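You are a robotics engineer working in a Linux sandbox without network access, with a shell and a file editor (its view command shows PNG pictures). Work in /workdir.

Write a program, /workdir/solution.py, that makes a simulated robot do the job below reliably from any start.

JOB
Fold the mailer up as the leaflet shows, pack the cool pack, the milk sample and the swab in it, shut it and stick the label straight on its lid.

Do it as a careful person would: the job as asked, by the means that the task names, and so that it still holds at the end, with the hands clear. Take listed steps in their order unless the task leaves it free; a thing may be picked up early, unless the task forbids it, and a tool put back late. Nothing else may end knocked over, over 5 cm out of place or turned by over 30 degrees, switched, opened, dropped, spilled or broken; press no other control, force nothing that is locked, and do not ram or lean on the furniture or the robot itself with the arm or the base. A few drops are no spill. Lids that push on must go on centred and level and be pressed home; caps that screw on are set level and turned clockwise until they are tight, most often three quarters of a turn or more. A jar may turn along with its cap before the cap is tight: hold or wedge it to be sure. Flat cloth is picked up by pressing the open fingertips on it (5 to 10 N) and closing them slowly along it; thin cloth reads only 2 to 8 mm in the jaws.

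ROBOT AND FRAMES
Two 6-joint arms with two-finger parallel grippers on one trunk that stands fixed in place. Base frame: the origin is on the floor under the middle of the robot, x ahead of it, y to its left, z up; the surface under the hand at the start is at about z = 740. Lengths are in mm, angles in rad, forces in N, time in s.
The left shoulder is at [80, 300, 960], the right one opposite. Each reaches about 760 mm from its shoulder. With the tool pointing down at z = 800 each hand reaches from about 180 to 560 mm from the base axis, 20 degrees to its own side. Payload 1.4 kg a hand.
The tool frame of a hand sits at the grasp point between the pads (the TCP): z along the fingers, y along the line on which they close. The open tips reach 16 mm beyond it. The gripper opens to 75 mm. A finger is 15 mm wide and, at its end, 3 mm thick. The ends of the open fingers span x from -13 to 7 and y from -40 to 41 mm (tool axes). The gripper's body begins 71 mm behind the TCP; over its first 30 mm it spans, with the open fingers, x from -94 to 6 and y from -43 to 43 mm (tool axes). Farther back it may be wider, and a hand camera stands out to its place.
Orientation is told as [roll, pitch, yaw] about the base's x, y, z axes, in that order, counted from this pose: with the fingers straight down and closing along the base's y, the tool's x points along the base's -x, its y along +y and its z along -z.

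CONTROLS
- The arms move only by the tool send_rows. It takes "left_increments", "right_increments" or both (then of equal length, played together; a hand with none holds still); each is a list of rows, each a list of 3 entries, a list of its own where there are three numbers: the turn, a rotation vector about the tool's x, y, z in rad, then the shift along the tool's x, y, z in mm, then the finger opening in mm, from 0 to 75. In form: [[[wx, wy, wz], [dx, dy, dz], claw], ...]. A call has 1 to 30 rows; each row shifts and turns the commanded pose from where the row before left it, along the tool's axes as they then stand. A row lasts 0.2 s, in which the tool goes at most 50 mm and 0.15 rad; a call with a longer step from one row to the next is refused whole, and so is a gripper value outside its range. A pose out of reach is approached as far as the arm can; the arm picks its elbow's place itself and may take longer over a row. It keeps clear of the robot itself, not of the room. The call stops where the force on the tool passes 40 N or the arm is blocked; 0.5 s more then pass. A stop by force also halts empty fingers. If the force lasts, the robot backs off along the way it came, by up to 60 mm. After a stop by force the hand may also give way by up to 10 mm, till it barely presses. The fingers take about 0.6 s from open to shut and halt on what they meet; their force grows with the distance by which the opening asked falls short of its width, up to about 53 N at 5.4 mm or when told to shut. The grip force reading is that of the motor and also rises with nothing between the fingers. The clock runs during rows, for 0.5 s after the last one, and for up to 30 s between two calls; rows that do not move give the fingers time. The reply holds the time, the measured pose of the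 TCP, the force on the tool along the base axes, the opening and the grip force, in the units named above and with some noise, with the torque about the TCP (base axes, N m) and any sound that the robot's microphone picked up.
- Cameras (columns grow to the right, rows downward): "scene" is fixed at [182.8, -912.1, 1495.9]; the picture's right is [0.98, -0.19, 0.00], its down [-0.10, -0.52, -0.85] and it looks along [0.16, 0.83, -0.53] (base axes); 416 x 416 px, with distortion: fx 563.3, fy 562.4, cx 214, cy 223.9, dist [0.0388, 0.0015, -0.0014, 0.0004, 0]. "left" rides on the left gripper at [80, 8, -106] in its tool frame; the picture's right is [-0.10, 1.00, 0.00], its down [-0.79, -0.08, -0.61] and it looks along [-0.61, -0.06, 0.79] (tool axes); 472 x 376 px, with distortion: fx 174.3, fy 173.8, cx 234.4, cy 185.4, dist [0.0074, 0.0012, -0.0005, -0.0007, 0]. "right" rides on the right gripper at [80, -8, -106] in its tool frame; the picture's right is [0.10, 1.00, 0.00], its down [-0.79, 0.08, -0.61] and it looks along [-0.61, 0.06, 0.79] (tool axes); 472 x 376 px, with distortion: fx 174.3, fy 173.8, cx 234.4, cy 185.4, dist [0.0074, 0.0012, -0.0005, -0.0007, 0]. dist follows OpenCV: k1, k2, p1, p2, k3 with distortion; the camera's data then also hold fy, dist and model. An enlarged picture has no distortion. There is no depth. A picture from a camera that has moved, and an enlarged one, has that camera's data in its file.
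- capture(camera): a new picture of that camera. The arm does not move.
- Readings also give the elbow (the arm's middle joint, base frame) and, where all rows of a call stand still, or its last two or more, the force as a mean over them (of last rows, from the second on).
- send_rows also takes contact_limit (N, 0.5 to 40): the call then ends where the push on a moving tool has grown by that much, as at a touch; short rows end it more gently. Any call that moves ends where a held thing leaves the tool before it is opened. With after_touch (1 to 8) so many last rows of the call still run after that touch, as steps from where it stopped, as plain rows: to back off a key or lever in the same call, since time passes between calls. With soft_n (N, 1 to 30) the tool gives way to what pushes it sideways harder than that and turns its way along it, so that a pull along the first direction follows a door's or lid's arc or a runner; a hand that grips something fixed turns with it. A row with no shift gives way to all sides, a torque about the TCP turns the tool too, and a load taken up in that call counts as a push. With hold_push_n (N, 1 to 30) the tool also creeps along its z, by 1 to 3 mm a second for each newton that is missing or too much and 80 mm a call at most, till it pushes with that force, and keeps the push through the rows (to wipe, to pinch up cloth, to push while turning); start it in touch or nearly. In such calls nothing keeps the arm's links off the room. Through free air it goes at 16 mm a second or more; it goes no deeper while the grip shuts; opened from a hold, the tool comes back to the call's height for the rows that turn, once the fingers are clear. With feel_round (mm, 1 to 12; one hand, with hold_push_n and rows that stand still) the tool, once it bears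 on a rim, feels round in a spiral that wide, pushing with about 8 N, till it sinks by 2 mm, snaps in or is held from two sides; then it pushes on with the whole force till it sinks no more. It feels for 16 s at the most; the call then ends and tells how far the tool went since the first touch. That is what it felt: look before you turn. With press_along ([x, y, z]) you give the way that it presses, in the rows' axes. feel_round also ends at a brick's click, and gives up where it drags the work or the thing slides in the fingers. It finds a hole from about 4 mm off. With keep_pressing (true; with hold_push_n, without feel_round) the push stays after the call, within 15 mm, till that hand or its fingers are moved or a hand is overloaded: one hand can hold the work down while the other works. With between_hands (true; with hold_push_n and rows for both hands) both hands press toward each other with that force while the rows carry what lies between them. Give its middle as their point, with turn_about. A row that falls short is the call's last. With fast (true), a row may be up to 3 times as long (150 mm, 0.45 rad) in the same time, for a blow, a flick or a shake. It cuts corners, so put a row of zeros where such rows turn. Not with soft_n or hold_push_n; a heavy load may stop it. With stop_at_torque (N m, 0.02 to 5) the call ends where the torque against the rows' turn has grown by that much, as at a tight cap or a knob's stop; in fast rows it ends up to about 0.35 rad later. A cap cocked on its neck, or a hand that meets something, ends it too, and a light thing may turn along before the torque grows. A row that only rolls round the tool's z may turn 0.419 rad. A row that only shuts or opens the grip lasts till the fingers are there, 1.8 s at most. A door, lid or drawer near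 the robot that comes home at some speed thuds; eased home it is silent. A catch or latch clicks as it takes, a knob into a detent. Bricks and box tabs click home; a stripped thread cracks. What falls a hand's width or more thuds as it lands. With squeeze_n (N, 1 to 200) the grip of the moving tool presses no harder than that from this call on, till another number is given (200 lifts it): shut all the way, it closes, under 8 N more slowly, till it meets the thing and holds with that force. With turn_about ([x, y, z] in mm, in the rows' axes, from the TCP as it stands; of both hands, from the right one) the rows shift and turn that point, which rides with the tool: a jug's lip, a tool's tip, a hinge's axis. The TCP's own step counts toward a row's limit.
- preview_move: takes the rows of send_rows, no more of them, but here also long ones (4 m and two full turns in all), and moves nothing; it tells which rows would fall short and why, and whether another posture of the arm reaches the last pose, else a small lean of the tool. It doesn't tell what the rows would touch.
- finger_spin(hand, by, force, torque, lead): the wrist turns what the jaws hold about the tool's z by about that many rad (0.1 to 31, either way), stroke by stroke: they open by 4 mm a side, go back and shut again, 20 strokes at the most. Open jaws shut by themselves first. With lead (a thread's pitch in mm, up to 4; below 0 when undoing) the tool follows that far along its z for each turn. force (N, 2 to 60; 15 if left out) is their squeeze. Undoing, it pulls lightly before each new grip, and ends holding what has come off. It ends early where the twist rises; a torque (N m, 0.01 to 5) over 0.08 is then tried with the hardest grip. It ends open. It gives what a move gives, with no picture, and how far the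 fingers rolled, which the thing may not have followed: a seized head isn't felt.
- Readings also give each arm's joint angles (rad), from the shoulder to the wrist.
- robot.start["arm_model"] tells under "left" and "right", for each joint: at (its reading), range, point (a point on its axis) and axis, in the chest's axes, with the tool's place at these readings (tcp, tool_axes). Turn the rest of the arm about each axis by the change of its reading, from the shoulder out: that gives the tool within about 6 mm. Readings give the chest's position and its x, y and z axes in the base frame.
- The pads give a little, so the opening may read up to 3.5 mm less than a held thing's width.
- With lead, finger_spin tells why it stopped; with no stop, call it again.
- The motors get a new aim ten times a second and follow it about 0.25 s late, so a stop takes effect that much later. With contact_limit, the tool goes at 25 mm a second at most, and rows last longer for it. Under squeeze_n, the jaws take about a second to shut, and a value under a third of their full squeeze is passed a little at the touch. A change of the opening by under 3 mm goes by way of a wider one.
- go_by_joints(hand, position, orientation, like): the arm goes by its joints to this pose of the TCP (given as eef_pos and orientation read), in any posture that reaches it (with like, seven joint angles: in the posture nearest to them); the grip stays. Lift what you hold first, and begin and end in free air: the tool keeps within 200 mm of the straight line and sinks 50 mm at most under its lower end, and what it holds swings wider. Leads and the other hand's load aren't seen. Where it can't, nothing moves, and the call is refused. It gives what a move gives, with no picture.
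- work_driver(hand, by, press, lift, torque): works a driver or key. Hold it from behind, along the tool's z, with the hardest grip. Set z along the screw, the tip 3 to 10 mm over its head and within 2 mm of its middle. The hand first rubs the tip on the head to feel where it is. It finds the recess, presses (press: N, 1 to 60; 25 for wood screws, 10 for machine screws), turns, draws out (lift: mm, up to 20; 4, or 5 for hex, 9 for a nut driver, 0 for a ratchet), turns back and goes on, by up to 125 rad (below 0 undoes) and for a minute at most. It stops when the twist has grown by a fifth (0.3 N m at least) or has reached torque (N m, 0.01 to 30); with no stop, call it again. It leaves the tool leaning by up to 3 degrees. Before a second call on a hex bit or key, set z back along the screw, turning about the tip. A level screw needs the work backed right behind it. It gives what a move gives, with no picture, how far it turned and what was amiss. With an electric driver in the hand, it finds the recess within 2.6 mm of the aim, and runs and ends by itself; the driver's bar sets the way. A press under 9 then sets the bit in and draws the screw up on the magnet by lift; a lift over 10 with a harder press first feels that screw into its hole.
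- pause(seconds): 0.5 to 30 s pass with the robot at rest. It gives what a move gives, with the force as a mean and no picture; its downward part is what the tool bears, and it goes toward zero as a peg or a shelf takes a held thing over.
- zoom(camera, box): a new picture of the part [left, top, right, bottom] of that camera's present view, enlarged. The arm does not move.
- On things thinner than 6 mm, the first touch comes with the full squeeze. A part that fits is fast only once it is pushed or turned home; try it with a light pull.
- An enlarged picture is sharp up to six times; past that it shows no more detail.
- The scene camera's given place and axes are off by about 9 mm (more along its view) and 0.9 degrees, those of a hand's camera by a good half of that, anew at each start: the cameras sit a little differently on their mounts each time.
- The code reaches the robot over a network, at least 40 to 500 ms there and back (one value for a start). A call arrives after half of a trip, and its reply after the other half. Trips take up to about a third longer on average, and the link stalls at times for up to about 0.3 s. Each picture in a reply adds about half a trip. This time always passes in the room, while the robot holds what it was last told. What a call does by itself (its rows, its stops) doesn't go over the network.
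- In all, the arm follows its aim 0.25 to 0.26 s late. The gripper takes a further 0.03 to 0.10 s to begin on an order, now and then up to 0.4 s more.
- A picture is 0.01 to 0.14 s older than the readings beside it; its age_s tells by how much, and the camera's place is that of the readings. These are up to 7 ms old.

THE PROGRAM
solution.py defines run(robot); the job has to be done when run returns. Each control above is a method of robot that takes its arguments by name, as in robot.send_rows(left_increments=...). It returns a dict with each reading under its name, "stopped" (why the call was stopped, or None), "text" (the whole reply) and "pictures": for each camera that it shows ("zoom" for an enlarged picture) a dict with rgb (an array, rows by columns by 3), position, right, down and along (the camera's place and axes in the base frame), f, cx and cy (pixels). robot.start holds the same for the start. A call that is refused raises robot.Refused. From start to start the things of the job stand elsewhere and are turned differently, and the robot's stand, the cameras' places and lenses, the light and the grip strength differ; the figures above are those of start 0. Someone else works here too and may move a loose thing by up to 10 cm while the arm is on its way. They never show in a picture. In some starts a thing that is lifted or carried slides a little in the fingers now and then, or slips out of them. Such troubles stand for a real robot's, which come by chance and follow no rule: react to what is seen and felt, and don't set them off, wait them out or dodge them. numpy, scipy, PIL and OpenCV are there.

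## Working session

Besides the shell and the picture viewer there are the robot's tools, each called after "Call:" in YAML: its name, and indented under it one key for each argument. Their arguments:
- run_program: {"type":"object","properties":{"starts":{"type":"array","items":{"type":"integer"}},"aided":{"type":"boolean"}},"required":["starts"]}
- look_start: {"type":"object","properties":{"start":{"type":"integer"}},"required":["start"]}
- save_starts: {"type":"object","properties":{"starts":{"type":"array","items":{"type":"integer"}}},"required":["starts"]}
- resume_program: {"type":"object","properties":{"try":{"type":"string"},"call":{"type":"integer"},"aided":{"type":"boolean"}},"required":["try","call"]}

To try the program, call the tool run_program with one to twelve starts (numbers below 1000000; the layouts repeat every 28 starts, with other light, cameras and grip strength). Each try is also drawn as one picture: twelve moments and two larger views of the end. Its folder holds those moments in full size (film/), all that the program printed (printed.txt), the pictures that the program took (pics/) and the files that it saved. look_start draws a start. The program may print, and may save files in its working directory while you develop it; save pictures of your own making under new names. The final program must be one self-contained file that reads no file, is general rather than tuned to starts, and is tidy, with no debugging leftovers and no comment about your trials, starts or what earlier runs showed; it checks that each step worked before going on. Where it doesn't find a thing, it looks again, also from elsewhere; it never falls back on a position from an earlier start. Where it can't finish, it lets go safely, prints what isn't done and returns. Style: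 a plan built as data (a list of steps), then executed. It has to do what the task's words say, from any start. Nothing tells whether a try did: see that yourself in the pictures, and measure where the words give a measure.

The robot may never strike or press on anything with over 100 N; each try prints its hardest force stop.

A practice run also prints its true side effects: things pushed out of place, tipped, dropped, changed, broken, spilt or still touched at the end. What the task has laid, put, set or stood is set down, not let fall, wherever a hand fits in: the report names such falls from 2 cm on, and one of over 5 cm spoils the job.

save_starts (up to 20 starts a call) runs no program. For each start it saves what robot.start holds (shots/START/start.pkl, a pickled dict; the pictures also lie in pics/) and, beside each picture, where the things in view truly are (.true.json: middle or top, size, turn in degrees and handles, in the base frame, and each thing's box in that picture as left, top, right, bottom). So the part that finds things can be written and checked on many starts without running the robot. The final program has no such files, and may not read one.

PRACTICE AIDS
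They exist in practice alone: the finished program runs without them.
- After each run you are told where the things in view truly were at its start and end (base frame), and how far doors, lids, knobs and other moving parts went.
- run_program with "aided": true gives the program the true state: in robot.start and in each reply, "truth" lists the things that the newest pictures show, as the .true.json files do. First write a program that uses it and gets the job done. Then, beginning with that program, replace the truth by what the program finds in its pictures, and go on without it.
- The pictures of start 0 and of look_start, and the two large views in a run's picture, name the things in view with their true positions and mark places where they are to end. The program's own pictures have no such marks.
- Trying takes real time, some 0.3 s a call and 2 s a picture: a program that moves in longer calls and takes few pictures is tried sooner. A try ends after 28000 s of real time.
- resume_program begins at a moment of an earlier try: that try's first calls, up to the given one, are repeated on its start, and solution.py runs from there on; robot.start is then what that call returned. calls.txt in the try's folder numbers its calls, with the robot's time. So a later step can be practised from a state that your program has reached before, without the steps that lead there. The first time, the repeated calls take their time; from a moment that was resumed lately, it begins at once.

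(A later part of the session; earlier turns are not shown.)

```bash
cd /workdir; cat src/h_job.py
```

```text
# ---------------------------------------------------------------- the steps

class Job(Hands):
    """The steps of the job.  Each goes on from what is seen, and raises Trouble unless it has worked."""

    def check(self, flap, least):
        self.look()
        if self.box.angles[flap] < least:
            raise Trouble(f"the {title(flap)} stands at only {self.box.angles[flap]:.0f} degrees")

    def rise(self, flap, u, v):
        """How high over the table a point of a flap is."""
        return apply(self.box.frame(flap), (u, v, 0))[2]

    def check_raised(self, flap, u, v):
        self.look()
        if self.rise(flap, u, v) < 12:
            raise Trouble(f"the {title(flap)} still lies on the table")

    def lift_front(self):
        if self.rise("front", -120, 0) < 12:
            self.press(self.left, vec(25, 5, 2.5), stance(-25, 10, 30), 16)
            self.expect("front", 18, 0, 45)
            self.prise(self.right, -U, vec(-59, -50, 0), 61, lambda lean: stance(90, -lean, -3))
            self.check_raised("front", -120, 0)

    def fold_front(self):
        def leaning(angle):
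            return stance(90, np.interp(angle, [20, 50, 110, 140], [-8, -11, -11, -5]), -np.clip((angle - 70) / 2.5, 0, 25))

        self.press(self.left, vec(35, 38, 2.5), stance(-50, 0, 20), 18)
        self.go(self.left, [At(push=-18 * UP - 4 * U)])
        self.crease(self.right, "front", (-106, -55), leaning, 151, 14,
                    grip_at=lambda angle: np.interp(angle, [35, 85], [72, 26]))
        for s in SIDES:
            self.expect(("front ear", s), -20, -50, 10)
        self.expect("front", 90, 10, 110, [{("front ear", s): ears for s in SIDES} for ears in (-28, -14, 0)])
        self.lift_off(self.right, 45)
        self.lift_off(self.left)
        self.check("front", 72)

    def fold_front_ear(self, s):
        arm, holder, ear = self.arm[s], self.arm[-s], ("front ear", s)
        self.press(holder, vec(30, -70 * s, 2.5), stance(20 * s, 0, -25 * s), 10)
        self.crease(arm, ear, (-97, 128 * s), lambda a: stance(s * np.interp(a, [0, 140], [55, -45]), 0, 12 * s), 150)
        self.lift_off(arm, 50)
        self.lift_off(holder)
        self.expect("front", self.box.angles["front"], 50, 110)
        self.check(ear, 76)

    def right_front(self):
        """Stands the front wall upright, which folding its ears has bent back."""
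        if self.box.angles["front"] < 85:
            self.press(self.left, vec(35, 38, 2.5), stance(-50, 0, 20), 12)
            self.crease(self.right, "front", (-106, -55), lambda a: stance(90, -11, -10), 97, 0, 0.5)
            self.expect("front", 88, 60, 110)
            self.lift_off(self.right, 45)
            self.lift_off(self.left)
            self.check("front", 83)

    def lift_back_ear(self, s):
        ear = ("back ear", s)
        if self.rise(ear, 85, 143.5 * s) < 12:
            self.press(self.arm[-s], vec(80, -15 * s, 2.5), stance(0, -10, -12 * s), 15)
            self.expect(ear, 22, 0, 45)
            self.prise(self.arm[s], V * s, vec(85, 87.6 * s, 0), 56, lambda lean: stance(0, 0, lean * s))
            self.check_raised(ear, 85, 143.5 * s)

    def fold_back_ear(self, s):
        arm, holder, ear = self.arm[s], self.arm[-s], ("back ear", s)
        self.press(holder, vec(80, -15 * s, 2.5), stance(0, -10, -12 * s), 15)
        self.crease(arm, ear, (85, 130.5 * s), lambda a: stance(0, -5, s * np.clip(a / 4, 3, 25)), 150, 13)
        self.lift_off(arm, 45)
        self.lift_off(holder)
        self.check(ear, 76)

    def expect_strip(self, s, likely, others):
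        """Notes the shape that a side's strip is likely to have, and those it may have instead."""
        self.box.angles.update(zip(strip(s), likely))
        self.unsure.update({name: [] for name in strip(s)})
        self.unsure["outer", s] = [dict(zip(strip(s), shape)) for shape in [likely] + others]

    def lift_side(self, s):
        flap = ("inner", s)
        if self.rise(flap, 0, 219.5 * s) < 12:
            self.press(self.arm[-s], vec(0, -20 * s, 2.5), stance(0, 0, -10 * s), 16)
            self.expect_strip(s, (0, 4, 18), STRIP_LIFTED)
            self.prise(self.arm[s], V * s, vec(0, 154.5 * s, 0), 65, lambda lean: stance(0, 0, lean * s))
            self.check_raised(flap, 0, 219.5 * s)

    def swing_back(self, s, start, end, lean):
        """Turns the back wall up by one of its ears, gripped firmly; the other hand hands it over."""
        arm, partner, ear = self.arm[s], self.arm[-s], ("back ear", s)

        def at(angle):
            F = self.box.bent({ear: 90, "back": angle}).frame(ear)
            return At(apply(F, (95, 124 * s, CARD / 2)), stance(0, lean + start - angle + 3 * s))

        self.pinch(arm, at(start).p, at(start).R, 32, 36)
        if partner.engaged:
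            self.shift_held(BOX_POSES)
            self.release(partner)
        self.go(arm, [at(a) for a in spaced(start, end, 4)[1:]] + [At(push=-2 * UP)], 8)
        self.box.angles.update({ear: 90, "back": end})

    def shift_held(self, needs):
        """While both hands hold the mailer, takes it to where these poses can be reached."""
        goal = self.work_place(needs)
        if goal is not self.box.place:
            grips = {arm: self.aimed(arm) for arm in self.arm.values()}
            self.rig.move({arm: [At(M[:3, 3], M[:3, :3]), At()] for arm, M in grips.items()}, goal, 6)
            self.box.place = goal

    def raise_back(self):
        """Leaves the left hand holding the back wall up by its ear."""
        if self.box.angles["back"] < 25:
            self.swing_back(-1, self.box.angles["back"], 45, np.clip((350 - self.box.place[0, 3]) / 2, 0, 30))
        self.swing_back(1, self.box.angles["back"], 90, 0)
        self.hold_back(90, 75, 12)
        self.expect("back", 88, 30, 100)

    def hold_back(self, back, ear, force):
        """Moves the left hand, which grips the back wall's ear, and presses the mailer down by it."""
        flap, box = ("back ear", 1), self.box.bent({"back": back, ("back ear", 1): ear})
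        M = box.frame(flap) @ inverse(self.box.frame(flap)) @ self.aimed(self.left)
        self.go(self.left, [At(M[:3, 3], M[:3, :3], push=-force * (UP + V / 6)), At()], 8)
        self.box = box

    def at_strip(self, s, out, z, tilt, grip=0, across=0, down=0):
        """A waypoint for the inner fingertip's leading corner, with the hand tilted outward."""
        R = about(U, -s * tilt) @ stance(0, np.interp(out, [125, 200], [-32, -5]))
        corner, push = R @ (6, -s * grip / 2, 0) * (0, 1, 1), -s * V * across - UP * down
        return At(vec(-8, out * s, z) - corner + push * (0.4, 0.4, 0.1), R, grip, push)

    def stand_strip(self, s):
        """Scoops a side's strip up, stands its wall upright and begins to bend the rest over it."""
        arm, at, lying = self.arm[s], partial(self.at_strip, s), self.box.angles["outer", s] < 25
        self.reach(arm, *(at(232, 18, 25) if lying else at(185, 60, 45))[:2])
        self.expect_strip(s, STRIP_LOCKED, STRIP_LIFTED + STRIP_SPRUNG)
        if lying:
            self.go(arm, [at(230, 5, 25), at(210, 6, 30, 0, 0.7), at(201, 27, 34, 0, 0.7), at(189, 49, 38, 0, 0.7),
                          at(171, 68, 42, 0, 0.7), at(146, 81, 45, 0, 0.7)], 6)
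        upright = at(94, 48, 45, 16, 1.8)
        self.go(arm, [at(122, 76, 45, 0, 0.7), at(105, 54, 45, 16, 1.2), upright, At()], 8)
        self.box.place = self.box.place @ pose(V * np.clip(self.where(arm)[1, 3] - upright.p[1], -8, 8))
        self.go(arm, [at(93, 68, 45, 16, 1.5), at(90, 77, 45, 16, 2)], 8)
        self.go(arm, [at(84, 76, 45, 16, 3.5, 0.5), at(81, 68, 45, 16, 3, 3)], 3)

    def roll_strip(self, s):
        """Rolls the strip down inside the wall.

        The weaker crease would take all the bending, so the inner finger goes down right
        beside the wall's top, while the outer one keeps the wall upright.
        """
        arm, at = self.arm[s], partial(self.at_strip, s)
        self.go(arm, [at(79.5, 58, 40, 16, 2, 6), at(78, 50, 32, 16, 1.5, 8)], 3)
        self.rig.wait(4)
        self.go(arm, [at(77, 40, 18, 16, 1, 7), at(78, 24, 0, 16, 0, 6), at(82, 12, -3, 8, 0, 6), At(), At()], 10)

    def lock_strip(self, s, clicks):
        """Wipes down the double wall while pinching it, till its tabs click; then presses them home."""
        arm = self.arm[s]
        for lean, tightest, force in [(5, 9, 6), (8, 7, 10), (3, 5, 14), (5, 5, 10)]:
            if self.rig.clicks < clicks:
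                self.go(arm, [At(grip=21, push=NONE), At(vec(-8, 86.5 * s, 26), stance(0, -32, -lean * s))], 8)
                self.go(arm, [At(vec(-8, 87 * s, 23), push=-force * UP), At(vec(-8, 87 * s, 12), grip=tightest),
                              At(), At(), At(vec(-8, 87 * s, 7), grip=15), At()], 1.2)
        self.go(arm, [At(grip=22, push=NONE), At(vec(-8, 87 * s, 16), stance(0, -32)), At(vec(-8, 86 * s, 76))], 12)
        if self.rig.clicks >= clicks - 1:
            self.go(arm, [At(grip=3), At(), At(vec(-8, 85.5 * s, 67))], 5)
            self.go(arm, [At(vec(-8, 85.5 * s, 62), push=-16 * UP), At(), At()], 5)
        self.lift_off(arm, 35)

    def close_side(self, s):
        """Rolls a side wall over its ears, while the other hand holds the mailer.

        The wall's top only fits in if the back wall doesn't lean inward.
        """
        holder, clicks = self.arm[-s], self.rig.clicks + 2
        if self.box.angles["outer", s] < 78:
            if s < 0:
                self.raise_back()
                self.look()
            else:
                self.pinch(holder, vec(-61, -35, 38), stance(90, -3, -40))
                self.go(holder, [At(push=-6 * UP + V)])
            for attempt in range(ROUNDS):
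                if s < 0 and attempt:
                    self.hold_back(90, 75, 12)
                self.stand_strip(s)
                if s < 0:
                    self.hold_back(86, 75, 0)
                self.roll_strip(s)
                self.lock_strip(s, clicks)
                if self.rig.clicks < clicks:
                    self.look()
                if self.box.angles["outer", s] > 78:
                    break
            if s < 0:
                self.hold_back(86, 100, 0)
            self.release(holder)
            self.expect("back", 85, 30, 100)
            self.expect_strip(s, STRIP_LOCKED, STRIP_SPRUNG)
            self.check(("outer", s), 78)
        self.box.angles.update(zip(strip(s), STRIP_LOCKED))

    def pack(self, name):
        """Puts an item in; one that lies awkwardly is first set down nearer, for another grip."""
        for _ in range(2):
            goal = self.box.place @ PACKED[name]
            self.carry(name, [goal] + self.spare_places(name, self.box.points()))
            if norm((self.items[name] - goal)[:3, 3]) < 1:
                place, score = fit_marks(self.look(), ITEMS[name].marks[:1], self.items[name], (6, 3))
                place = inverse(self.box.place) @ place
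                if score > 0.2 and (abs(place[:2, 3]) < (40, 62)).all():
                    self.packed[name] = place
                    del self.items[name]
                    return
        raise Trouble(f"the {name} isn't in the box")

    def lid_stance(self, s):
        return stance(-90 * s, (90 - self.box.angles["back"] - self.box.angles["lid"]) * 1.4, 45 * s)

    def fold_wing(self, s):
        arm, holder = self.arm[s], self.arm[-s]
        self.pinch(holder, apply(self.box.frame("lid"), (218, -47 * s, CARD / 2)), self.lid_stance(-s), 70, 40)
        self.crease(arm, ("wing", s), (190, 120 * s),
                    lambda a: stance(-90 * s, np.interp(a, [0, 160], [15, -20]), 45 * s), 142, run_up=24)
        self.release(arm, 0, 50)
        self.release(holder, 40, 80)
        self.expect("lid", self.box.angles["lid"], -25, 40)
        self.check(("wing", s), 72)

    def back_up(self):
        """Sets the right fingertips behind the back wall, so that the box can't slide away.

        Returns their waypoint for each force that they have to take.
        """
        R = stance(0, 22, -58)
        p = self.touching(self.right, self.box, "back", (103, -8), R)
        self.reach(self.right, p + 20 * U, R)
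        self.go(self.right, [At(p)], 6)
        return lambda force: At(p - 0.4 * force * U, push=-force * U)

    def back_off(self):
        self.go(self.right, [At(self.aimed(self.right)[:3, 3] + 20 * U, push=NONE)], 8)
        self.right.engaged = False

    def fold_tuck(self):
        arm, rest, peak = self.left, self.box.angles["tuck"], 86
        grip = pose((260, 20, CARD / 2), self.box.frame("lid")[:3, :3].T @ self.lid_stance(1))
        backing = self.back_up()

        def at(angle, force):
            M = self.box.bent({"tuck": angle}).frame("tuck") @ grip
            return At(M[:3, 3] + 0.4 * force * U, M[:3, :3], 0, force * U), backing(force)

        self.pinch(arm, *at(rest, 0)[0][:2], 65, 40)
        self.expect("tuck", 0.6 * peak, 0, 90)
        self.both(arm, self.right, [at(a, 0.4 + a / 90) for a in spaced(rest, peak, 6)] + [(At(), At())] * 25
                  + [at(a, 0) for a in spaced(peak, 0.6 * peak, 6)], 20)
        self.release(arm, 24, 65)
        self.back_off()
        self.expect("lid", self.box.angles["lid"], -25, 40)
        self.check("tuck", 38)

    def shut_lid(self):
        """Straddles the lid's front edge: one finger steers the tuck in, the other keeps the lid down."""
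        arm, rest = self.left, self.box.angles["tuck"]
        rise = 180 - self.box.angles["back"] - self.box.angles["lid"]
        backing = self.back_up()

        def at(rise, tuck, spot, free, force, down):
            box = self.box.bent({"lid": 180 - self.box.angles["back"] - rise, "tuck": max(tuck, rest)})
            near = apply(box.frame("tuck" if spot > 235 else "lid"), (spot, -8, 0))
            far = apply(box.frame("lid"), (203, -8, 0))
            lean = np.degrees(np.arctan2(near[2] - far[2], far[0] - near[0]))
            tilt = about(V, np.interp(free, [0, 1], [min(lean, -10), -10]))
            grip = np.interp(free, [0, 1], [norm(far - near), 66])
            p = near + tilt[:, 0] * grip / 2 if lean > -10 else far - tilt[:, 0] * grip / 2
            return At(p + 0.4 * force * U, tilt @ about(U, -25) @ stance(-90), grip, force * U - down * UP), backing(force)

        keys = [(max(rise, 50) + 14, 0, 220, 0, 0, 0), (np.clip(rise, 50, 62), rest, 220, 0, 0, 0.7),
                (np.clip(rise, 50, 56), rest + 5, 250, 0, 0, 1), (50, max(70, rest + 10), 273, 0, 0.3, 1.5),
                (45, max(80, rest + 15), 273, 0, 1.5, 1), (41, 95, 273, 0, 2.5, 1), (39, 108, 273, 0, 3.5, 1),
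                (30, 109, 273, 0, 3.5, 1), (23, 106, 273, 0, 2.5, 2), (20, 104, 273, 1, 0, 2),
                (10, 100, 273, 1, 0, 3), (0, 95, 273, 1, 0, 5), (-3, 92, 273, 1, 0, 9)]
        pairs = [at(*key) for a, b in zip(keys, keys[1:]) for key in np.linspace(a, b, 4)[:-1]] + [at(*keys[-1])]
        self.reach(arm, *pairs[0][0][:3])
        self.expect("lid", 180 - self.box.angles["back"], -10, 105)
        self.expect("tuck", 85, 40, 110)
        self.both(arm, self.right, pairs, 8)
        self.rig.wait(3)
        self.back_off()
        self.lift_off(arm, 50)
        self.check("lid", 172 - self.box.angles["back"])

    def label_stance(self):
        """The pinch on the label's free end, with the camera on the side that leaves the arm more room."""
        def room(R):
            return min(self.right.slack(self.right.posture(self.label @ pose(p, R)), 36).min()
                       for p in (vec(-29, 0, 2) - 35 * R[:, 2], vec(15, 0, 90)))

        usual, other = (about(V, -40) @ stance(yaw) for yaw in (90, -90))
        return usual if room(usual) > min(room(other), 2) else other

    def stick_label(self):
        arm, rig, start, end = self.right, self.rig, vec(-29, 0, 2), vec(-35, -13, 63)
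        self.label = self.inspect(arm, "label", self.label)
        R, slope = self.label_stance(), vec(1 - cos(55), 0, sin(55))
        self.make_ready(poses((-1, end + 17 * slope, R, 10), (-1, end + 77 * slope + 22 * UP, R, 0),
                              (-1, end + vec(-55, 0, 30), R, 10), (1, (-33, -13, 61), stance(-90, 0, 25), 0)))
        self.travel(arm, self.label @ pose(start - 35 * R[:, 2], R), 36)
        arm.engaged = True
        rig.move({arm: [At(start), At(), At(vec(-25, 0, 15), grip=14), At(grip=0), At(), At(), At()]}, self.label, 5)
        rig.move({arm: [At(vec(-32, 0, 0) + far * slope) for far in spaced(20, 110, 10)]}, self.label, 5)
        arm.load = lattice((0, -30, 0), (80, 30, 0), 10).reshape(-1, 3) @ about(V, 65).T @ R
        path = [At(end + far * slope) for far in spaced(77, 17, 6)] + [At(push=-UP)]
        self.reach(arm, path[0].p + 22 * UP, R)
        self.go(arm, path, 5)
        arm.load = NO_POINTS
        self.press(self.left, vec(10, -13, 62), stance(-90, 12, 35), 8)
        p = self.aimed(arm)[:3, 3]
        self.go(arm, [At(grip=10), At(), At(), At(p - 12 * U - 3 * UP), At(p - 30 * U - 3 * UP), At(p - 60 * U + 20 * UP)], 4)
        arm.engaged = False
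        self.lift_off(self.left)
        self.press(self.left, vec(-33, -13, 61), stance(-90, 0, 25), 8)
        self.lift_off(self.left)

    def stand_back(self):
        self.let_go()
        for arm in self.arm.values():
            with suppress(Trouble):
                self.park(arm)

    def perform(self, step):
        """Does a step, and after a mishap looks again and does it anew.  Tells whether it worked."""
        for attempt in range(TRIES):
            try:
                if attempt and self.leaflet is not None:
                    self.let_go()
                    self.look(far=32)
                if step.needs:
                    self.make_ready(step.needs)
                step.action(self, *step.arguments)
                return True
            except Trouble as trouble:
                print(f"Trying to {step.words}: {trouble}.")
        return False
```

```bash
cd /workdir; cat src/i_plan.py; cat solution.py; cat dev/h.py; cat dev/full.py; cat tmp/ed.py
```

```text
# ---------------------------------------------------------------- the plan

Step = namedtuple("Step", "words action arguments needs", defaults=[(), ()])
TRIES = 4
ROUNDS = 3
SIDES = {1: "left", -1: "right"}

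FRONT_POSES = together((-1, (-99, -50, 44), stance(90, -4, -3), 72), (1, (25, 5, 2), stance(-25, 10, 30), 0))
UPRIGHT_POSES = poses((-1, (-85, -55, 47), stance(90, -11, -10), 0), (1, (35, 38, 16), stance(-50, 0, 20), 0))
FRONT_EAR_POSES = {s: poses((s, (-101, 111 * s, 40), stance(55 * s, 0, 12 * s), 0),
                            (-s, (30, -70 * s, 16), stance(20 * s, 0, -25 * s), 0)) for s in SIDES}
BACK_EAR_POSES = {s: poses((s, (85, 154 * s, 14), stance(0, -5, 4 * s), 0),
                           (-s, (80, -15 * s, 16), stance(0, -10, -12 * s), 0)) for s in SIDES}
STRIP_POSES = {s: poses((s, (0, 201 * s, 14), stance(0, 0, 8 * s), 56),
                        (-s, (0, -20 * s, 16), stance(0, 0, -10 * s), 0)) for s in SIDES}
BACK_POSES = poses((-1, (93, -88, 70), stance(0, -3), 36), (-1, (85, -88, 60), stance(0, -25), 0),
                   (1, (85, 88, 90), stance(0, 3), 36))
ROLL_POSES = {s: poses((s, (-8, 85 * s, 20), stance(0, -32), 34),
                       (s, (-8, 87 * s, 60), about(U, -45 * s) @ stance(0, -32), 18),
                       (s, (-8, 230 * s, 10), about(U, -25 * s) @ stance(0, -5), 0)) for s in SIDES}
LID_POSES = poses((-1, (87, -8, 45), stance(0, 22, -58), 0), (1, (94, -8, 211), stance(-90, -10, 25), 64),
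                  (1, (-54, -8, 63), stance(-90, -10, 25), 66), (1, (68, 66, 248), stance(-90, 3, 45), 40),
                  *[(s, (92, 120 * s, 131), stance(-90 * s, 15, 45 * s), 0) for s in SIDES])
BOX_POSES = poses((1, (23, 94, 37), stance(-10, -42, 9), 0)) + ROLL_POSES[-1] + ROLL_POSES[1] + LID_POSES

PLAN = [
    Step("measure the arms against the blank", Job.calibrate_arms),
    Step("find the things on the table", Job.survey_table),
    Step("lift the front wall off the table", Job.lift_front, (), FRONT_POSES),
    Step("fold the front wall up", Job.fold_front, (), FRONT_POSES),
    *[Step(f"fold the {SIDES[s]} front ear in", Job.fold_front_ear, (s,), FRONT_EAR_POSES[s]) for s in SIDES],
    Step("stand the front wall upright", Job.right_front, (), UPRIGHT_POSES),
    *[Step(f"{verb} the {SIDES[s]} back ear", action, (s,), BACK_EAR_POSES[s])
      for s in SIDES for verb, action in (("lift", Job.lift_back_ear), ("fold", Job.fold_back_ear))],
    *[Step(f"lift the {SIDES[s]} side off the table", Job.lift_side, (s,), STRIP_POSES[s]) for s in SIDES],
    Step("raise the back wall and roll the right side over its ears", Job.close_side, (-1,), BACK_POSES),
    Step("roll the left side over its ears", Job.close_side, (1,), ROLL_POSES[1][:2]),
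    *[Step(f"pack the {name}", Job.pack, (name,)) for name in ITEMS],
    *[Step(f"fold the lid's {SIDES[s]} wing", Job.fold_wing, (s,), LID_POSES) for s in SIDES],
    Step("fold the tuck flap", Job.fold_tuck, (), LID_POSES),
    Step("shut the lid", Job.shut_lid, (), LID_POSES),
    Step("stick the label on the lid", Job.stick_label),
]


def run(robot):
    job = Job(robot)
    for number, step in enumerate(PLAN):
        if not job.perform(step):
            print("Not done: " + "; ".join(step.words for step in PLAN[number:]) + ".")
            break
    job.stand_back()
import sys; sys.path.insert(0,'/workdir/dev')
from h import *
@guarded
def run(robot):
    j=resume(robot,[('072_start1',512),('072_start10',476),('072_start22',428),('068_start7',372)]); j.rig.chop=1; j.rig.only=['roll_strip','stand_strip']
    sol.TRIES=1; sol.ROUNDS=1
    play_plan(j,13,15)
"""development harness: logs against the truth"""
import sys,os,pickle,re,traceback,inspect,time,glob,copy
sys.path.insert(0,'/workdir/dev')
from sol import *
import sol
np.set_printoptions(precision=1,suppress=True,linewidth=200)
TN={'mailer front wall':'front','mailer back wall':'back','mailer lid':'lid','mailer tuck flap':'tuck'}
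for n,s in(('left',1),('right',-1)):
    for a,b in(('front ear','front ear'),('back ear','back ear'),('lid wing','wing'),('outer wall','outer'),('wall top','top'),('inner wall','inner')): TN[f'mailer {n} {a}']=(b,s)
def short(k): return k if isinstance(k,str) else 'lr'[k[1]<0]+''.join(w[0] for w in k[0].split())
LOG=None
def log(*a):
    global LOG
    if LOG is None: LOG=open('log.txt','w')
    print(re.sub(r'\[ ','[',re.sub(' +',' ',' '.join(map(str,a)))).replace('. ',' ').replace('.]',']'),file=LOG,flush=True)
def true_place(tr):
    A=[];B=[]
    for t in tr:
        k=TN.get(t['name'])
        if k and PANELS[k].parent=='floor': A.append(PANELS[k].hinge[:2]); B.append(t['pivot'][:2])
    if len(A)<2:
        m=[t for t in tr if t['name']=='mailer']
        return on_table(*m[0]['centre'][:2],m[0]['yaw']+90) if m else None
    A=np.array(A);B=np.array(B,float); a=A-A.mean(0); b=B-B.mean(0); th=np.arctan2((a[:,0]*b[:,1]-a[:,1]*b[:,0]).sum(),(a*b).sum())
    return on_table(*(B.mean(0)-rot([0,0,th])[:2,:2]@A.mean(0)),np.degrees(th))
def xyy(D): return '(%.1f,%.1f,%.1f)'%(D[0,3],D[1,3],heading(D))
class DevRig(Rig):
    n=0; job=None; ang={}; things={}; P=None; shown={}; gauge=np.eye(4); chop=0; only=(); last=None; verbose=1
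    def absorb(s,r):
        if r.get('truth'):
            tr=r['truth']; s.ang={**s.ang,**{TN[t['name']]:t['now'] for t in tr if t['name'] in TN}}
            s.things={**s.things,**{t['name']:t for t in tr if t['name'] not in TN}}
            P=true_place(tr)
            if P is not None: s.P=P
    def call(s,name,**k):
        s.n+=1
        try: r=Rig.call(s,name,**k)
        except Trouble as e: s.n-=0; log('   REFUSED',e); raise
        s.absorb(r)
        if name=='preview_move':
            if 'fall short' in r['text']: log('   pv',r['text'][:200].replace('\n',' '))
        else:
            ex=[l for l in r['text'].split('\n') if not l.startswith(('left_','right_','time','chest','stops so far','left joints','right joints'))]
            if ex and 'time' in r and name in('send_rows','pause','go_by_joints'): log('   !!',str(ex)[:200])
        return r
    def picture(s,*a):
        s.last=Rig.picture(s,*a); return s.last
    def true_box(s): return Mailer(s.gauge@s.P,s.ang)
    def true_thing(s,n):
        t=s.things[n]; return s.gauge@pose((*t['centre'][:2],t['centre'][2]-(ITEMS[n].height/2 if n in ITEMS else 0)),about(UP,t['yaw']+90*(n=='label')))
    def state(s):
        new={k:v for k,v in s.ang.items() if abs(v-s.shown.get(k,0))>1.5}
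        o=' '.join(f'{short(k)}={v:.0f}' for k,v in new.items()); s.shown={**s.shown,**new}
        if s.P is not None and s.job.box:
            D=inverse(s.job.box.place)@s.gauge@s.P
            if norm(D[:2,3])>2 or abs(heading(D))>1.2: o='M(%.0f,%.0f,%.0f) '%(D[0,3],D[1,3],heading(D))+o
        m=s.things.get('mailer')
        if m and m['tilt']: o=f"t{m['tilt']} "+o
        return o
    def move(s,paths,*a,**k):
        n=max(map(len,paths.values())); fs=[]; f=sys._getframe(1)
        while f and len(fs)<7: fs.append(f.f_code.co_name); f=f.f_back
        if s.chop and n>s.chop and 'travel' not in fs[:2] and (not s.only or set(s.only)&set(fs)) and (a[1:2] or [0])[0]!=10:
            for i in range(0,n,s.chop): s.move({h:p[i:i+s.chop] or [At()] for h,p in paths.items()},*a,**k)
            return
        tag=[f for f in fs if f not in('go','both','move','play')][0]
        try: Rig.move(s,paths,*a,**k)
        finally:
            j=s.job
            if j.box and j.label is not None and s.verbose:
                old=s.shown; st=s.state()
                if tag not in('travel','lift_off') or old!=s.shown: log(s.n,tag,*[f"{a.name[0]}{j.where(a)[:3,3].round()}e{(j.where(a)-j.aimed(a))[:3,3].round()}"+(f"d{norm((a.sent-s.read(a))[:3,3]):.0f}" if norm((a.sent-s.read(a))[:3,3])>12 else '')+(f"g{s.width(a)}" if a.grip>0 or s.width(a)>.3 else '') for a in paths],'|',st)
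sol.Rig=DevRig
class Dev(Job):
    kept=[]
    def view(s,arm,*a,**k):
        v=Job.view(s,arm,*a,**k); v.raw=(s.rig.n,arm.name,{k:x for k,x in s.rig.last.items()},v.place.copy(),v.tint,v.slack,np.packbits(v.hidden)); return v
    def dump(s,tag,views,**more):
        r=s.rig; pickle.dump(dict(views=[v.raw for v in views if hasattr(v,'raw')],ang=r.ang,P=r.P,gauge=r.gauge,things=r.things,**more),open(f'{tag}{r.n:04d}.pkl','wb'))
    def save(s,tag=''):
        r=s.rig.robot; rd=s.rig.reading; s.rig.robot=None; s.rig.reading=None
        pickle.dump(s,open(f'state{s.rig.n}.pkl','wb')); s.rig.robot=r; s.rig.reading=rd; log('=====',s.rig.n,tag,'t=%.0f cpu=%.0f'%(rd['time'],time.process_time()))
BRIEF=None
def brief(*a):
    global BRIEF
    if BRIEF is None: BRIEF=open('brief.txt','w')
    print(*a,file=BRIEF,flush=True); log('##',*a)
class Watch(Dev):
    """the real job, compared with the truth; cheat mends what the eyes get wrong"""
    cheat=1
    def calibrate_arms(s):
        Dev.calibrate_arms(s); r=s.rig
        if r.P is not None: r.gauge=s.box.place@inverse(r.P); brief('gauge',xyy(inverse(r.P)@s.box.place))
    def survey_table(s):
        Dev.survey_table(s); s.views=[]; brief('edge',s.edge,'leaflet',xyy(s.leaflet),*[n[:4]+xyy(inverse(s.rig.true_thing(n))@P) for n,P in s.items.items() if n in s.rig.things])
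    def scan(s,*a):
        v=Dev.scan(s,*a); s.dump('scan',v); return v
    def inspect(s,arm,n,place):
        P=Dev.inspect(s,arm,n,place); r=s.rig
        if n in r.things:
            T=r.true_thing(n); brief(' ',r.n,'inspect',n,xyy(inverse(T)@P),'moved %.0f'%norm((P-place)[:2,3]))
            if s.cheat and norm((T-P)[:2,3])>12: brief('  FIX'); return T
        return P
    def track(s,views,far):
        prior=copy.deepcopy(s.box); s.dump('look',views,prior=prior,unsure=s.unsure,far=far); t=time.time(); ok=Dev.track(s,views,far); r=s.rig
        if r.P is None: return ok
        T=r.true_box(); D=inverse(T.place)@s.box.place; bad={k:s.box.angles[k]-T.angles[k] for k in NAMES if abs(s.box.angles[k]-T.angles[k])>(8 if k[0] in('top','inner') else 4)}
        fix=s.cheat and (not ok or norm(D[:2,3])>4 or abs(heading(D))>2.5 or any(abs(bad.get(k,0))>10 for k in s.unsure))
        brief(' ',r.n,'look','' if ok else 'UNSURE',xyy(D),'drift%.0f'%norm((T.place-prior.place)[:2,3]),' '.join(f'{short(k)}={T.angles[k]:.0f}' for k in s.unsure),'| err',' '.join(f'{short(k)}{v:+.0f}' for k,v in bad.items()),'FIX'*bool(fix))
        if fix: s.box=T; return True
        return ok
    def final_views(s):
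        with suppress(Trouble): s.let_go(); s.dump('final',s.box_views(),box=s.box)
    def slide(s,route): brief(' ',s.rig.n,'slide to',xyy(route[-1])); Dev.slide(s,route)
    def carry(s,n,g):
        Dev.carry(s,n,g)
        if n in s.rig.things: brief(' ',s.rig.n,'carried',n,xyy(s.items[n]),'err',xyy(inverse(s.items[n])@s.rig.true_thing(n)),'tilt',s.rig.things[n]['tilt'])
def play_plan(j,first=0,last=99):
    sol.print=lambda *a:brief('  TROUBLE',j.rig.n,blame()[:230])
    for i,st in list(enumerate(PLAN))[first:last]:
        if i>1: j.save(f'before {i}')
        brief(i,st.words,'@',j.rig.n)
        if not j.perform(st._replace(action=getattr(type(j),st.action.__name__))): brief('GAVE UP'); break
    j.save('end')
    if last>50: j.final_views()
    j.stand_back(); r=j.rig
    if r.P is not None:
        T=r.true_box(); brief('END cpu%.0f'%time.process_time(),' '.join(f'{short(k)}={v:.0f}' for k,v in T.angles.items()),*[n[:4]+xyy(inverse(T.place)@r.true_thing(n)) for n in [*ITEMS,'label'] if n in r.things])
def unraw(raw):
    n,name,p,place,white,slack,hid=raw; v=View(p,place.copy(),white-white[1],slack); v.hidden=np.unpackbits(hid)[:v.red.size].reshape(v.red.shape); v.rgb=p['rgb']; v.name=name; return v
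def begin(robot,state=None,cls=Dev):
    if state:
        j=pickle.load(open(glob.glob(f'/workdir/runs/{state[0]}*/state{state[1]}.pkl')[0],'rb')); j.rig.robot=robot; j.rig.reading=robot.start; j.__class__=cls; return j
    j=cls(robot); j.rig.job=j; j.rig.absorb(robot.start); return j
def blame(): return ''.join(traceback.format_exc().splitlines(True)[-1:]).strip()+' @ '+' < '.join(f'{f.name}:{f.lineno}' for f in traceback.extract_tb(sys.exc_info()[2])[::-1])
def guarded(f):
    def run(robot):
        try: f(robot)
        except Exception: brief('CRASH',blame())
    return run
def resume(robot,cands,cls=None):
    """picks among (run, call) the one whose time is that of robot.start"""
    def t(c): return float([l for l in open(f'/workdir/runs/{c[0]}/calls.txt') if l.startswith(f'{c[1]} ')][0].split()[1])
    c=min(cands,key=lambda c:abs(t(c)-robot.start['time'])); brief('from',c); return begin(robot,c,cls or Watch)
import sys; sys.path.insert(0,'/workdir/dev')
from h import *
@guarded
def run(robot):
    play_plan(begin(robot,cls=Watch))
import sys,glob
def sub(a,b,n=1):
    fs=[f for f in glob.glob('/workdir/src/*.py')+['/workdir/dev/h.py'] if a in open(f).read()]
    assert len(fs)==1,(len(fs),a[:80])
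    s=open(fs[0]).read(); assert n is None or s.count(a)==n,(s.count(a),a[:80]); open(fs[0],'w').write(s.replace(a,b))
def method(name,new):
    """replace a def (by exact 'def name(' ) with new text"""
    import re
    fs=[f for f in glob.glob('/workdir/src/*.py') if re.search(r'^ {0,4}def '+name+r'\(',open(f).read(),re.M)]
    assert len(fs)==1,(fs,name)
    L=open(fs[0]).read().split('\n'); i=[k for k,l in enumerate(L) if re.match(r' {0,4}def '+name+r'\(',l)]; assert len(i)==1,i; i=i[0]
    ind=len(L[i])-len(L[i].lstrip()); j=i+1
    while j<len(L) and (not L[j].strip() or len(L[j])-len(L[j].lstrip())>ind): j+=1
    while not L[j-1].strip(): j-=1
    new=new.strip('\n')
    L[i:j+(0 if new else 1)]=new.split('\n') if new else []; open(fs[0],'w').write('\n'.join(L))
def build():
    exec(open('/workdir/tmp/build.py').read())
```

```bash
cd /workdir; cat src/f_bench.py; cat src/c_mailer.py
```

```text
# ---------------------------------------------------------------- keeping track

class Bench:
    """What is known of the things on the table, and the looking that keeps it true."""

    def __init__(self, robot):
        self.rig = Rig(robot)
        self.left, self.right, self.arm = self.rig.left, self.rig.right, self.rig.arm
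        self.tint = dict.fromkeys(("left", "right", "scene"), USUAL_TINT)
        self.box = self.label = self.leaflet = self.edge = None
        self.items, self.packed, self.views, self.unsure = {}, {}, [], {}

    def fixtures(self):
        """Points on the wall, the leaflet and the label feeder, or wherever they may be."""
        wall = WALL + self.wall() * V
        if self.label is None:
            low = lattice((150, -620, TABLE + 78), (750, 460, TABLE + 78), 18).reshape(-1, 3)
            return np.vstack([wall, low] + [apply(on_table(585, y, 0), LEAFLET) for y in (-300, 100)])
        return np.vstack([wall, apply(self.leaflet, LEAFLET), apply(self.label, FEEDER)])

    def wall(self):
        """How near a wall may be on the left; the leaflet stands in the middle of the table."""
        return 465 if self.leaflet is None else self.leaflet[1, 3] + 625

    def obstacles(self, but=None):
        places = self.items | {name: self.box.place @ place for name, place in self.packed.items()}
        items = [apply(place, ITEMS[name].points()) for name, place in places.items() if name != but]
        return np.vstack([self.fixtures()] + items + ([self.box.points()] if self.box else []))

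    def travel(self, arm, goal, grip=None, but=None):
        """Takes a hand to goal by a free route; an idle hand in its way is parked first."""
        grip, partner = arm.grip if grip is None else grip, self.arm[-arm.side]
        if not partner.engaged and self.rig.crowded(arm, goal, grip):
            self.park(partner)
        try:
            self.rig.travel(arm, goal, grip, self.obstacles(but))
        except NoRoute:
            if partner.engaged:
                raise
            self.park(partner)
            self.rig.travel(arm, goal, grip, self.obstacles(but))

    def go_to_any(self, arm, tips):
        """Takes a hand to the first of these poses that is free and within its reach."""
        things = cKDTree(self.obstacles())
        for tip in tips:
            with suppress(NoRoute):
                if arm.reaches(tip, 3, arm.grip) and arm.gap(tip, arm.grip, things) > 16:
                    return self.travel(arm, tip)
        raise NoRoute(f"the {arm.name} hand has nowhere to look from")

    def park(self, arm):
        self.rig.travel(arm, pose((330, 300 * arm.side, 950), stance()), arm.grip, self.obstacles())

    def masked(self, view):
        for arm in self.arm.values():
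            tip = self.rig.tip(arm)
            view.hide(apply(tip, arm.hand(self.rig.width(arm))), 10)
            view.hide(arm.links(tip), 45)
        return view

    def view(self, arm, points=None, slack=1):
        """A new view from a hand's camera, enlarged as far as still holds the points."""
        q, lens, frame = arm.joints(self.rig.read(arm)), self.rig.lens[arm.name], None
        if points is not None:
            local, size = apply(inverse(arm.camera(q)), points), vec(*lens["rgb"].shape[1::-1])
            pixels = (local[:, :2] / local[:, 2:].clip(20) * lens["f"] + (lens["cx"], lens["cy"])).clip(0, size)
            half = size / 2 * np.clip(((np.ptp(pixels, axis=0) + 24) / size).max(), 0.25, 1)
            middle = ((pixels.min(0) + pixels.max(0)) / 2).clip(half, size - half)
            frame = np.r_[middle - half, middle + half].round()
        picture = self.rig.picture(arm.name, frame)
        q = arm.joints(camera_place(picture) @ inverse(arm.mount))
        return self.masked(View(picture, arm.camera(q), self.tint[arm.name], slack))

    def scene_view(self):
        picture = self.rig.picture("scene")
        return self.masked(View(picture, camera_place(picture), self.tint["scene"]))

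    def view_from(self, arm, tips, points=None):
        self.go_to_any(arm, tips)
        return self.view(arm, points)

    def find_mailer(self):
        views = [self.scene_view()] + [self.view(arm) for arm in self.arm.values()]
        for arm in (self.left, self.right, None):
            place, score = find_blank(views)
            if score > 0.3:
                self.box = Mailer(place)
                return
            if arm:
                views.append(self.view_from(arm, [pose((340, 190 * arm.side, 960), stance(0, 0, 15 * arm.side))]))
        raise Trouble("the mailer isn't to be seen")

    def stations(self, arm, count):
        """Poses from which a hand sees the blank, as unlike each other as they can be."""
        chance, things, found = np.random.default_rng(arm.side + 1), cKDTree(self.obstacles()), []
        for _ in range(500):
            yaw, lean_u, lean_v = chance.uniform((-100, -42, -12), (65, 22, 50))
            target = apply(self.box.place, chance.uniform((-30, -50, 0), (90, 50, 0)))
            tip = arm.sighting(target, stance(yaw * arm.side, lean_u, lean_v * arm.side), chance.uniform(260, 380))
            if tip[2, 3] > TABLE + 100 and len(found) < 4 * count and arm.reaches(tip, 7, 75):
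                if arm.gap(tip, 75, things) > 24 and not self.rig.crowded(arm, tip, 75):
                    found.append(arm.posture(tip))
        chosen = [arm.posture(arm.aim)]
        while len(chosen) <= min(count, len(found)):
            chosen.append(max(found, key=lambda q: min(norm(q - other) for other in chosen)))
        q = chosen.pop(0)
        while chosen:
            q = chosen.pop(np.linalg.norm(np.subtract(chosen, q), axis=1).argmin())
            yield arm.tip_at(q)

    def sight_blank(self, arm):
        """Where the camera is, going by the blank alone: a view, or None if that doesn't fit."""
        view = self.view(arm, slack=25)
        swivel_to_blank(view, self.box)
        if fit_mailer(self.box, [view], np.zeros(20), (20, 14, 9, 6, 4, 3, 2, 2))[2] < 35:
            return None
        self.tint[arm.name] = (self.tint[arm.name] + view.tint_at(self.box.points())) / 2
        return view

    def sight_fingertips(self, arm):
        spot = apply(self.box.place, 20 * U) - 45 * U
        self.travel(arm, pose(spot + 105 * UP, stance()), 75)
        self.rig.move({arm: [At(spot + 65 * UP), At()]})
        view = self.view(arm, apply(self.rig.tip(arm), lattice((-30, -55, 0), (30, 55, 0), 10).reshape(-1, 3)))
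        self.rig.move({arm: [At(spot + 105 * UP)]})
        return view, find_fingertips(view, arm.mount)

    def calibrate_arms(self):
        """Learns how far the arms' readings are off, with the flat blank as the measure."""
        self.find_mailer()
        sightings, tips, self.views = [], {}, []
        for arm in self.arm.values():
            self.park(self.arm[-arm.side])
            for tip in self.stations(arm, 17):
                with suppress(NoRoute):
                    self.rig.travel(arm, tip, 75, self.obstacles())
                    if view := self.sight_blank(arm):
                        self.views.append(view)
                        sightings.append((arm, arm.joints(self.rig.read(arm)), inverse(self.box.place) @ view.place))
            if sum(own is arm for own, _, _ in sightings) < 10:
                raise Trouble(f"the {arm.name} camera has seen too little of the blank")
            tips[arm] = self.sight_fingertips(arm)
        self.box.place, misfits = calibrate(self.box.place, sightings, tips)
        for view, (_, _, camera) in zip(self.views, sightings):
            view.move_to(self.box.place @ camera)
        for arm in self.arm.values():
            arm.aim = self.rig.tip(arm)
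            self.rig.move({arm: [At()]})
        if np.percentile(misfits, 70) > 3.5:
            raise Trouble("the views of the blank don't agree")

    def scan(self, arm, attempt=0):
        """Views of the table on this arm's side; from other places at each attempt."""
        s, shift = arm.side, 35 * vec(sin(120 * attempt), cos(120 * attempt) - 1)
        outermost = min(420, self.wall() - 140) if s > 0 else 420
        return [self.view_from(arm, [pose((*(vec(x, y) + shift) * (1, s), z), stance(yaw * s, lean))
                                     for z in (975, 950, 925)])
                for x, y, yaw, lean in ((400, 200, -80, -5), (370, outermost, -85, 0), (450, 290, 0, -12))]

    def search(self, views, marks, level):
        """Roughly where a thing with these marks stands, anywhere before the leaflet."""
        ahead, aside, _ = np.moveaxis(apply(inverse(self.leaflet), np.insert(TABLE_GRID, 2, TABLE, -1)), -1, 0)
        allowed = (TABLE_GRID[..., 0] > self.edge - 30) & ((ahead < 0) | (abs(aside) > 260))
        return max((find_marks(view, marks, level, allowed) for view in views), key=lambda found: found[1])

    def survey_table(self):
        """Finds the table's edge, the leaflet, the label and the things to pack."""
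        left, right = self.scan(self.left), self.scan(self.right)
        views = left + right + self.views[::3]
        self.leaflet, self.edge = find_leaflet(views), find_table_edge(views)
        self.label = self.inspect(self.right, "label", self.search(right, LABEL_MARKS, LABEL_LEVEL)[0])
        for name, item in ITEMS.items():
            place, score = self.search(left, item.marks, TABLE)
            self.items[name] = place if score > 0.35 else self.inspect(self.left, name, place)

    def inspect(self, arm, name, place):
        """The exact place of the label or an item, seen from close by; if it has gone, it is sought."""
        marks, level = (ITEMS[name].marks, TABLE) if name in ITEMS else (LABEL_MARKS, LABEL_LEVEL)
        for attempt in range(4):
            if attempt:
                place = self.search(self.scan(arm, attempt - 1), marks, level)[0]
            bearing = np.degrees(np.arctan2(place[1, 3] - 300 * arm.side, place[0, 3] - 60))
            tips = [arm.sighting(place[:3, 3], about(UP, bearing) @ stance(yaw * arm.side, lean, 0), far)
                    for lean in (8, -5, -18, -30) for yaw in (0, -80) for far in (240, 290)]
            with suppress(NoRoute):
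                view = self.view_from(arm, tips, apply(place, block(190, 190, 30, 60)))
                place, score = fit_marks([view], marks, place)
                if score > 0.45:
                    return place
        raise Trouble(f"the {name} isn't to be seen")

    def box_views(self):
        """Views of the mailer from the hands that are free, each from its own side."""
        free = [arm for arm in self.arm.values() if not arm.engaged]
        middle = pose(self.box.place[:3, 3], about(UP, np.clip(wrap(heading(self.box.place)), -15, 15)))
        for arm in free:
            s = arm.side
            self.go_to_any(arm, [middle @ pose((u, v * s, z), stance(0, lean, 15 * s)) for z in (150, 185)
                                 for u, lean in ((0, 0), (25, 6), (-40, -8), (55, 10)) for v in (185, 150, 225)])
        return [self.view(arm, self.box.points()) for arm in free]

    def expect(self, flap, angle, least, most, along_with=({},)):
        """Notes where a flap is likely to be, and between which angles the next look has to seek it."""
        self.box.angles[flap] = angle
        self.unsure[flap] = [{flap: other} | shape for other in np.arange(least, most + 1, 5) for shape in along_with]

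    def look(self, far=0):
        """Brings the mailer's place and folds up to date; it may have gone as far as this, in mm."""
        for far in (far, 120):
            if self.track(views := self.box_views(), far):
                self.unsure = {}
                return views
        raise Trouble("the mailer isn't as it should be")

    def track(self, views, far):
        box = self.box
        if far:
            box = seek_mailer(box, views, far, max(int(far / 14), 4))
        spread = np.r_[8, 8, 3, 0, [12 if name in self.unsure else 3 for name in NAMES[1:]]]
        box = Mailer(fit_mailer(box, views, spread, (12, 8, 5))[0].place, box.angles)
        for flap in NAMES:
            if self.unsure.get(flap):
                box = max((box.bent(shape) for shape in self.unsure[flap]),
                          key=lambda guess: np.dot(agreement(guess, views, offspring(flap)), (1, -0.25)))
        box = fit_mailer(box, views, spread, (6, 4, 3, 2, 2))[0]
        found, expected = agreement(box, views)
        if found > 0.4 * expected:
            self.box = box
        return self.box is box
# ---------------------------------------------------------------- the mailer

CARD = 2.8
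CREASE_STIFFNESS = 0.026   # N mm for each mm of crease and each degree from its rest

Panel = namedtuple("Panel", "parent hinge out crease outline")


def mirrored(half):
    return half + [(u, -v) for u, v in reversed(half) if v]


def blank_panels():
    """Each panel as it lies in the flat blank; it folds up about hinge, across out."""
    notch = [(-109, 0), (-110.5, 5.5), (-114.5, 9.5), (-120, 11)]
    tuck_corner = [(273, 76), (281, 74.5), (288, 70), (292.5, 63), (294, 55)]
    panels = {
        "floor": (None, NONE, U, 0, mirrored([(-59, 90.6), (59, 90.6)])),
        "front": ("floor", -59 * U, -U, 177, mirrored(notch + [(-120, 88.5), (-59, 88.5)])),
        "back": ("floor", 59 * U, U, 177, mirrored([(59, 88.5), (120, 88.5)])),
        "lid": ("back", 120 * U, U, 162, mirrored([(120, 81), (235, 81)])),
        "tuck": ("lid", 235 * U, U, 152, mirrored([(235, 76)] + tuck_corner))}
    ear = [(62, 87.6), (118, 87.6), (116, 119), (101.5, 143.5), (66, 143.5), (62, 139.5)]
    wing = [(124.5, 79.5), (126.5, 90), (131, 99), (141, 110), (156, 122), (175, 132.5),
            (213.5, 132.5), (231, 79.5)]
    for s in (1, -1):
        for name, parent, u, v, crease, outline in [
                ("front ear", "front", -90, 87.6, 56, [(-u, v) for u, v in ear]),
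                ("back ear", "back", 90, 87.6, 56, ear),
                ("wing", "lid", 185, 79.5, 106, wing),
                ("outer", "floor", 0, 90.6, 122, [(-61, 90.6), (61, 90.6), (61, 151.3), (-61, 151.3)]),
                ("top", ("outer", s), 0, 151.3, 122, [(-59, 151.3), (59, 151.3), (57, 158.8), (-57, 158.8)]),
                ("inner", ("top", s), 0, 158.8, 114, [(-57, 158.8), (57, 158.8), (54, 219.5), (-54, 219.5)])]:
            panels[name, s] = (parent, vec(u, v * s, 0), V * s, crease, [(u, v * s) for u, v in outline])
    return {name: Panel(parent, hinge + UP * CARD / 2, out, crease, np.array(outline, float))
            for name, (parent, hinge, out, crease, outline) in panels.items()}


PANELS = blank_panels()
NAMES = list(PANELS)


def lineage(name):
    """A panel and those whose folding moves it."""
    return [name] + lineage(PANELS[name].parent) if name else []


def offspring(name):
    """A panel and those that its folding moves."""
    return [other for other in NAMES if name in lineage(other)]


def strip(s):
    """The three panels that are rolled into the double wall on side s."""
    return [("outer", s), ("top", s), ("inner", s)]


# The folds in which a strip's three panels stay by themselves.
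STRIP_LIFTED = [(0, top, inner) for top in range(0, 25, 4) for inner in (2, 12, 22) if top + inner < 36]
STRIP_SPRUNG = [(outer, *curl) for outer in range(5, 66, 5) for curl in ((15, 3), (30, 5), (42, 35), (50, 62))]
STRIP_LOCKED = (90, 90, 90)


def title(name):
    return name if isinstance(name, str) else ("left " if name[1] > 0 else "right ") + name[0]


def panel_points(outline, step=8):
    grid = lattice(outline.min(0) + step / 2, outline.max(0), step).reshape(-1, 2)
    rim = [spaced(a, b, step) for a, b in zip(outline, np.roll(outline, 1, 0))]
    flat = np.vstack([grid[within(outline, grid)]] + rim)
    return np.c_[flat, np.full(len(flat), CARD / 2)]


def blank_chart():
    """The number of the panel at each millimetre of the flat blank, counted from (-300, -300)."""
    chart = np.full((601, 601), -1, np.int32)
    for number, panel in enumerate(PANELS.values()):
        cv2.fillPoly(chart, [(panel.outline[:, ::-1] + 300).round().astype(np.int32)], number)
    return chart


def panel_at(points, chart=blank_chart()):
    cells = (np.nan_to_num(points[..., :2]) + 300.5).clip(0, 600).astype(int)
    return chart[cells[..., 0], cells[..., 1]]


def blank_rims(step=7):
    """Points along the sides of all panels: the panel's number, the point and the way outward."""
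    rims = []
    for number, panel in enumerate(PANELS.values()):
        for a, b in zip(panel.outline, np.roll(panel.outline, 1, 0)):
            out = unit(b - a)[::-1] * (1, -1)
            out = -out if within(panel.outline, np.array([(a + b) / 2 + out]))[0] else out
            count = int(norm(b - a) / step)
            rims += [(number, *(a + (b - a) * (i + 0.5) / count), CARD / 2, *out, 0) for i in range(count)]
    rims = np.array(rims)
    return rims[:, 0].astype(int), rims[:, 1:4], rims[:, 4:]


# The edges that an eye can see: each one's panel, its point, the way across it in the
# eye's view, and whether it has something other than the mailer behind it.
Edges = namedtuple("Edges", "panel point across lone")


class Mailer:
    """Where the mailer lies, and how far each of its panels is folded."""

    POINTS = {name: panel_points(panel.outline) for name, panel in PANELS.items()}
    RIMS = blank_rims()
    MOVED_BY = np.array([[hinge in lineage(name) for hinge in NAMES] for name in NAMES])

    def __init__(self, place, angles=None):
        self.place = place
        self.angles = dict.fromkeys(PANELS, 0.0) | (angles or {})

    def bent(self, angles):
        return Mailer(self.place, self.angles | angles)

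    def fold(self, name):
        panel = PANELS[name]
        R = about(cross(panel.out, UP), self.angles[name])
        return pose(panel.hinge - R @ panel.hinge, R)

    def frame(self, name):
        """Takes a point of the flat blank on this panel to the mailer's frame."""
        return self.frame(PANELS[name].parent) @ self.fold(name) if PANELS[name].parent else np.eye(4)

    def frames(self):
        """The frames of all panels, on the table."""
        frames = {None: self.place}
        for name, panel in PANELS.items():
            frames[name] = frames[panel.parent] @ self.fold(name)
        return np.array([frames[name] for name in NAMES])

    def points(self, panels=NAMES):
        return np.vstack([apply(frame, self.POINTS[name]) for frame, name in zip(self.frames(), NAMES) if name in panels])

    def footprint(self, height):
        """Points of the mailer, in its own frame, that are lower than height."""
        points = apply(inverse(self.place), self.points()[::3])
        return points[points[:, 2] < height]

    def edges(self, eye, frames=None, panels=NAMES):
        frames = self.frames() if frames is None else frames
        chosen = np.isin(self.RIMS[0], [NAMES.index(name) for name in panels])
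        panel, flat, out = (column[chosen] for column in self.RIMS)
        point, out = (np.einsum("nij,nj->ni", frames[panel, :3, :3], v) for v in (flat, out))
        point, normal = point + frames[panel, :3, 3], frames[panel, :3, 2]
        facing = (unit(eye - point) * normal).sum(1)
        point += normal * np.sign(facing)[:, None] * CARD / 2
        across = unit(cross(cross(normal, out), point - eye))
        across *= np.sign((across * out).sum(1))[:, None]
        depths = depth_along(frames, eye, point + 3 * across)
        behind, depth = depths.argmin(0), depths.min(0)
        flush = (depth < 8) & ((frames[behind, :3, 2] * normal).sum(1) > cos(25))
        keep = (depth > -5) & ~flush & (abs(facing) > 0.12)
        return Edges(panel[keep], point[keep], across[keep], np.isinf(depth[keep]))


def depth_along(frames, eye, points):
    """For each panel and point: how far beyond the point the ray from eye meets the panel."""
    rays = unit(points - eye) @ frames[:, :3, :3]
    start = (eye - frames[:, None, :3, 3]) @ frames[:, :3, :3]
    far = (CARD / 2 - start[..., 2]) / (rays[..., 2] + 1e-12)
    met = (panel_at(start + far[..., None] * rays) == np.arange(len(frames))[:, None]) & (far > 0)
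    return np.where(met, far - np.linalg.norm(points - eye, axis=1), np.inf)
```

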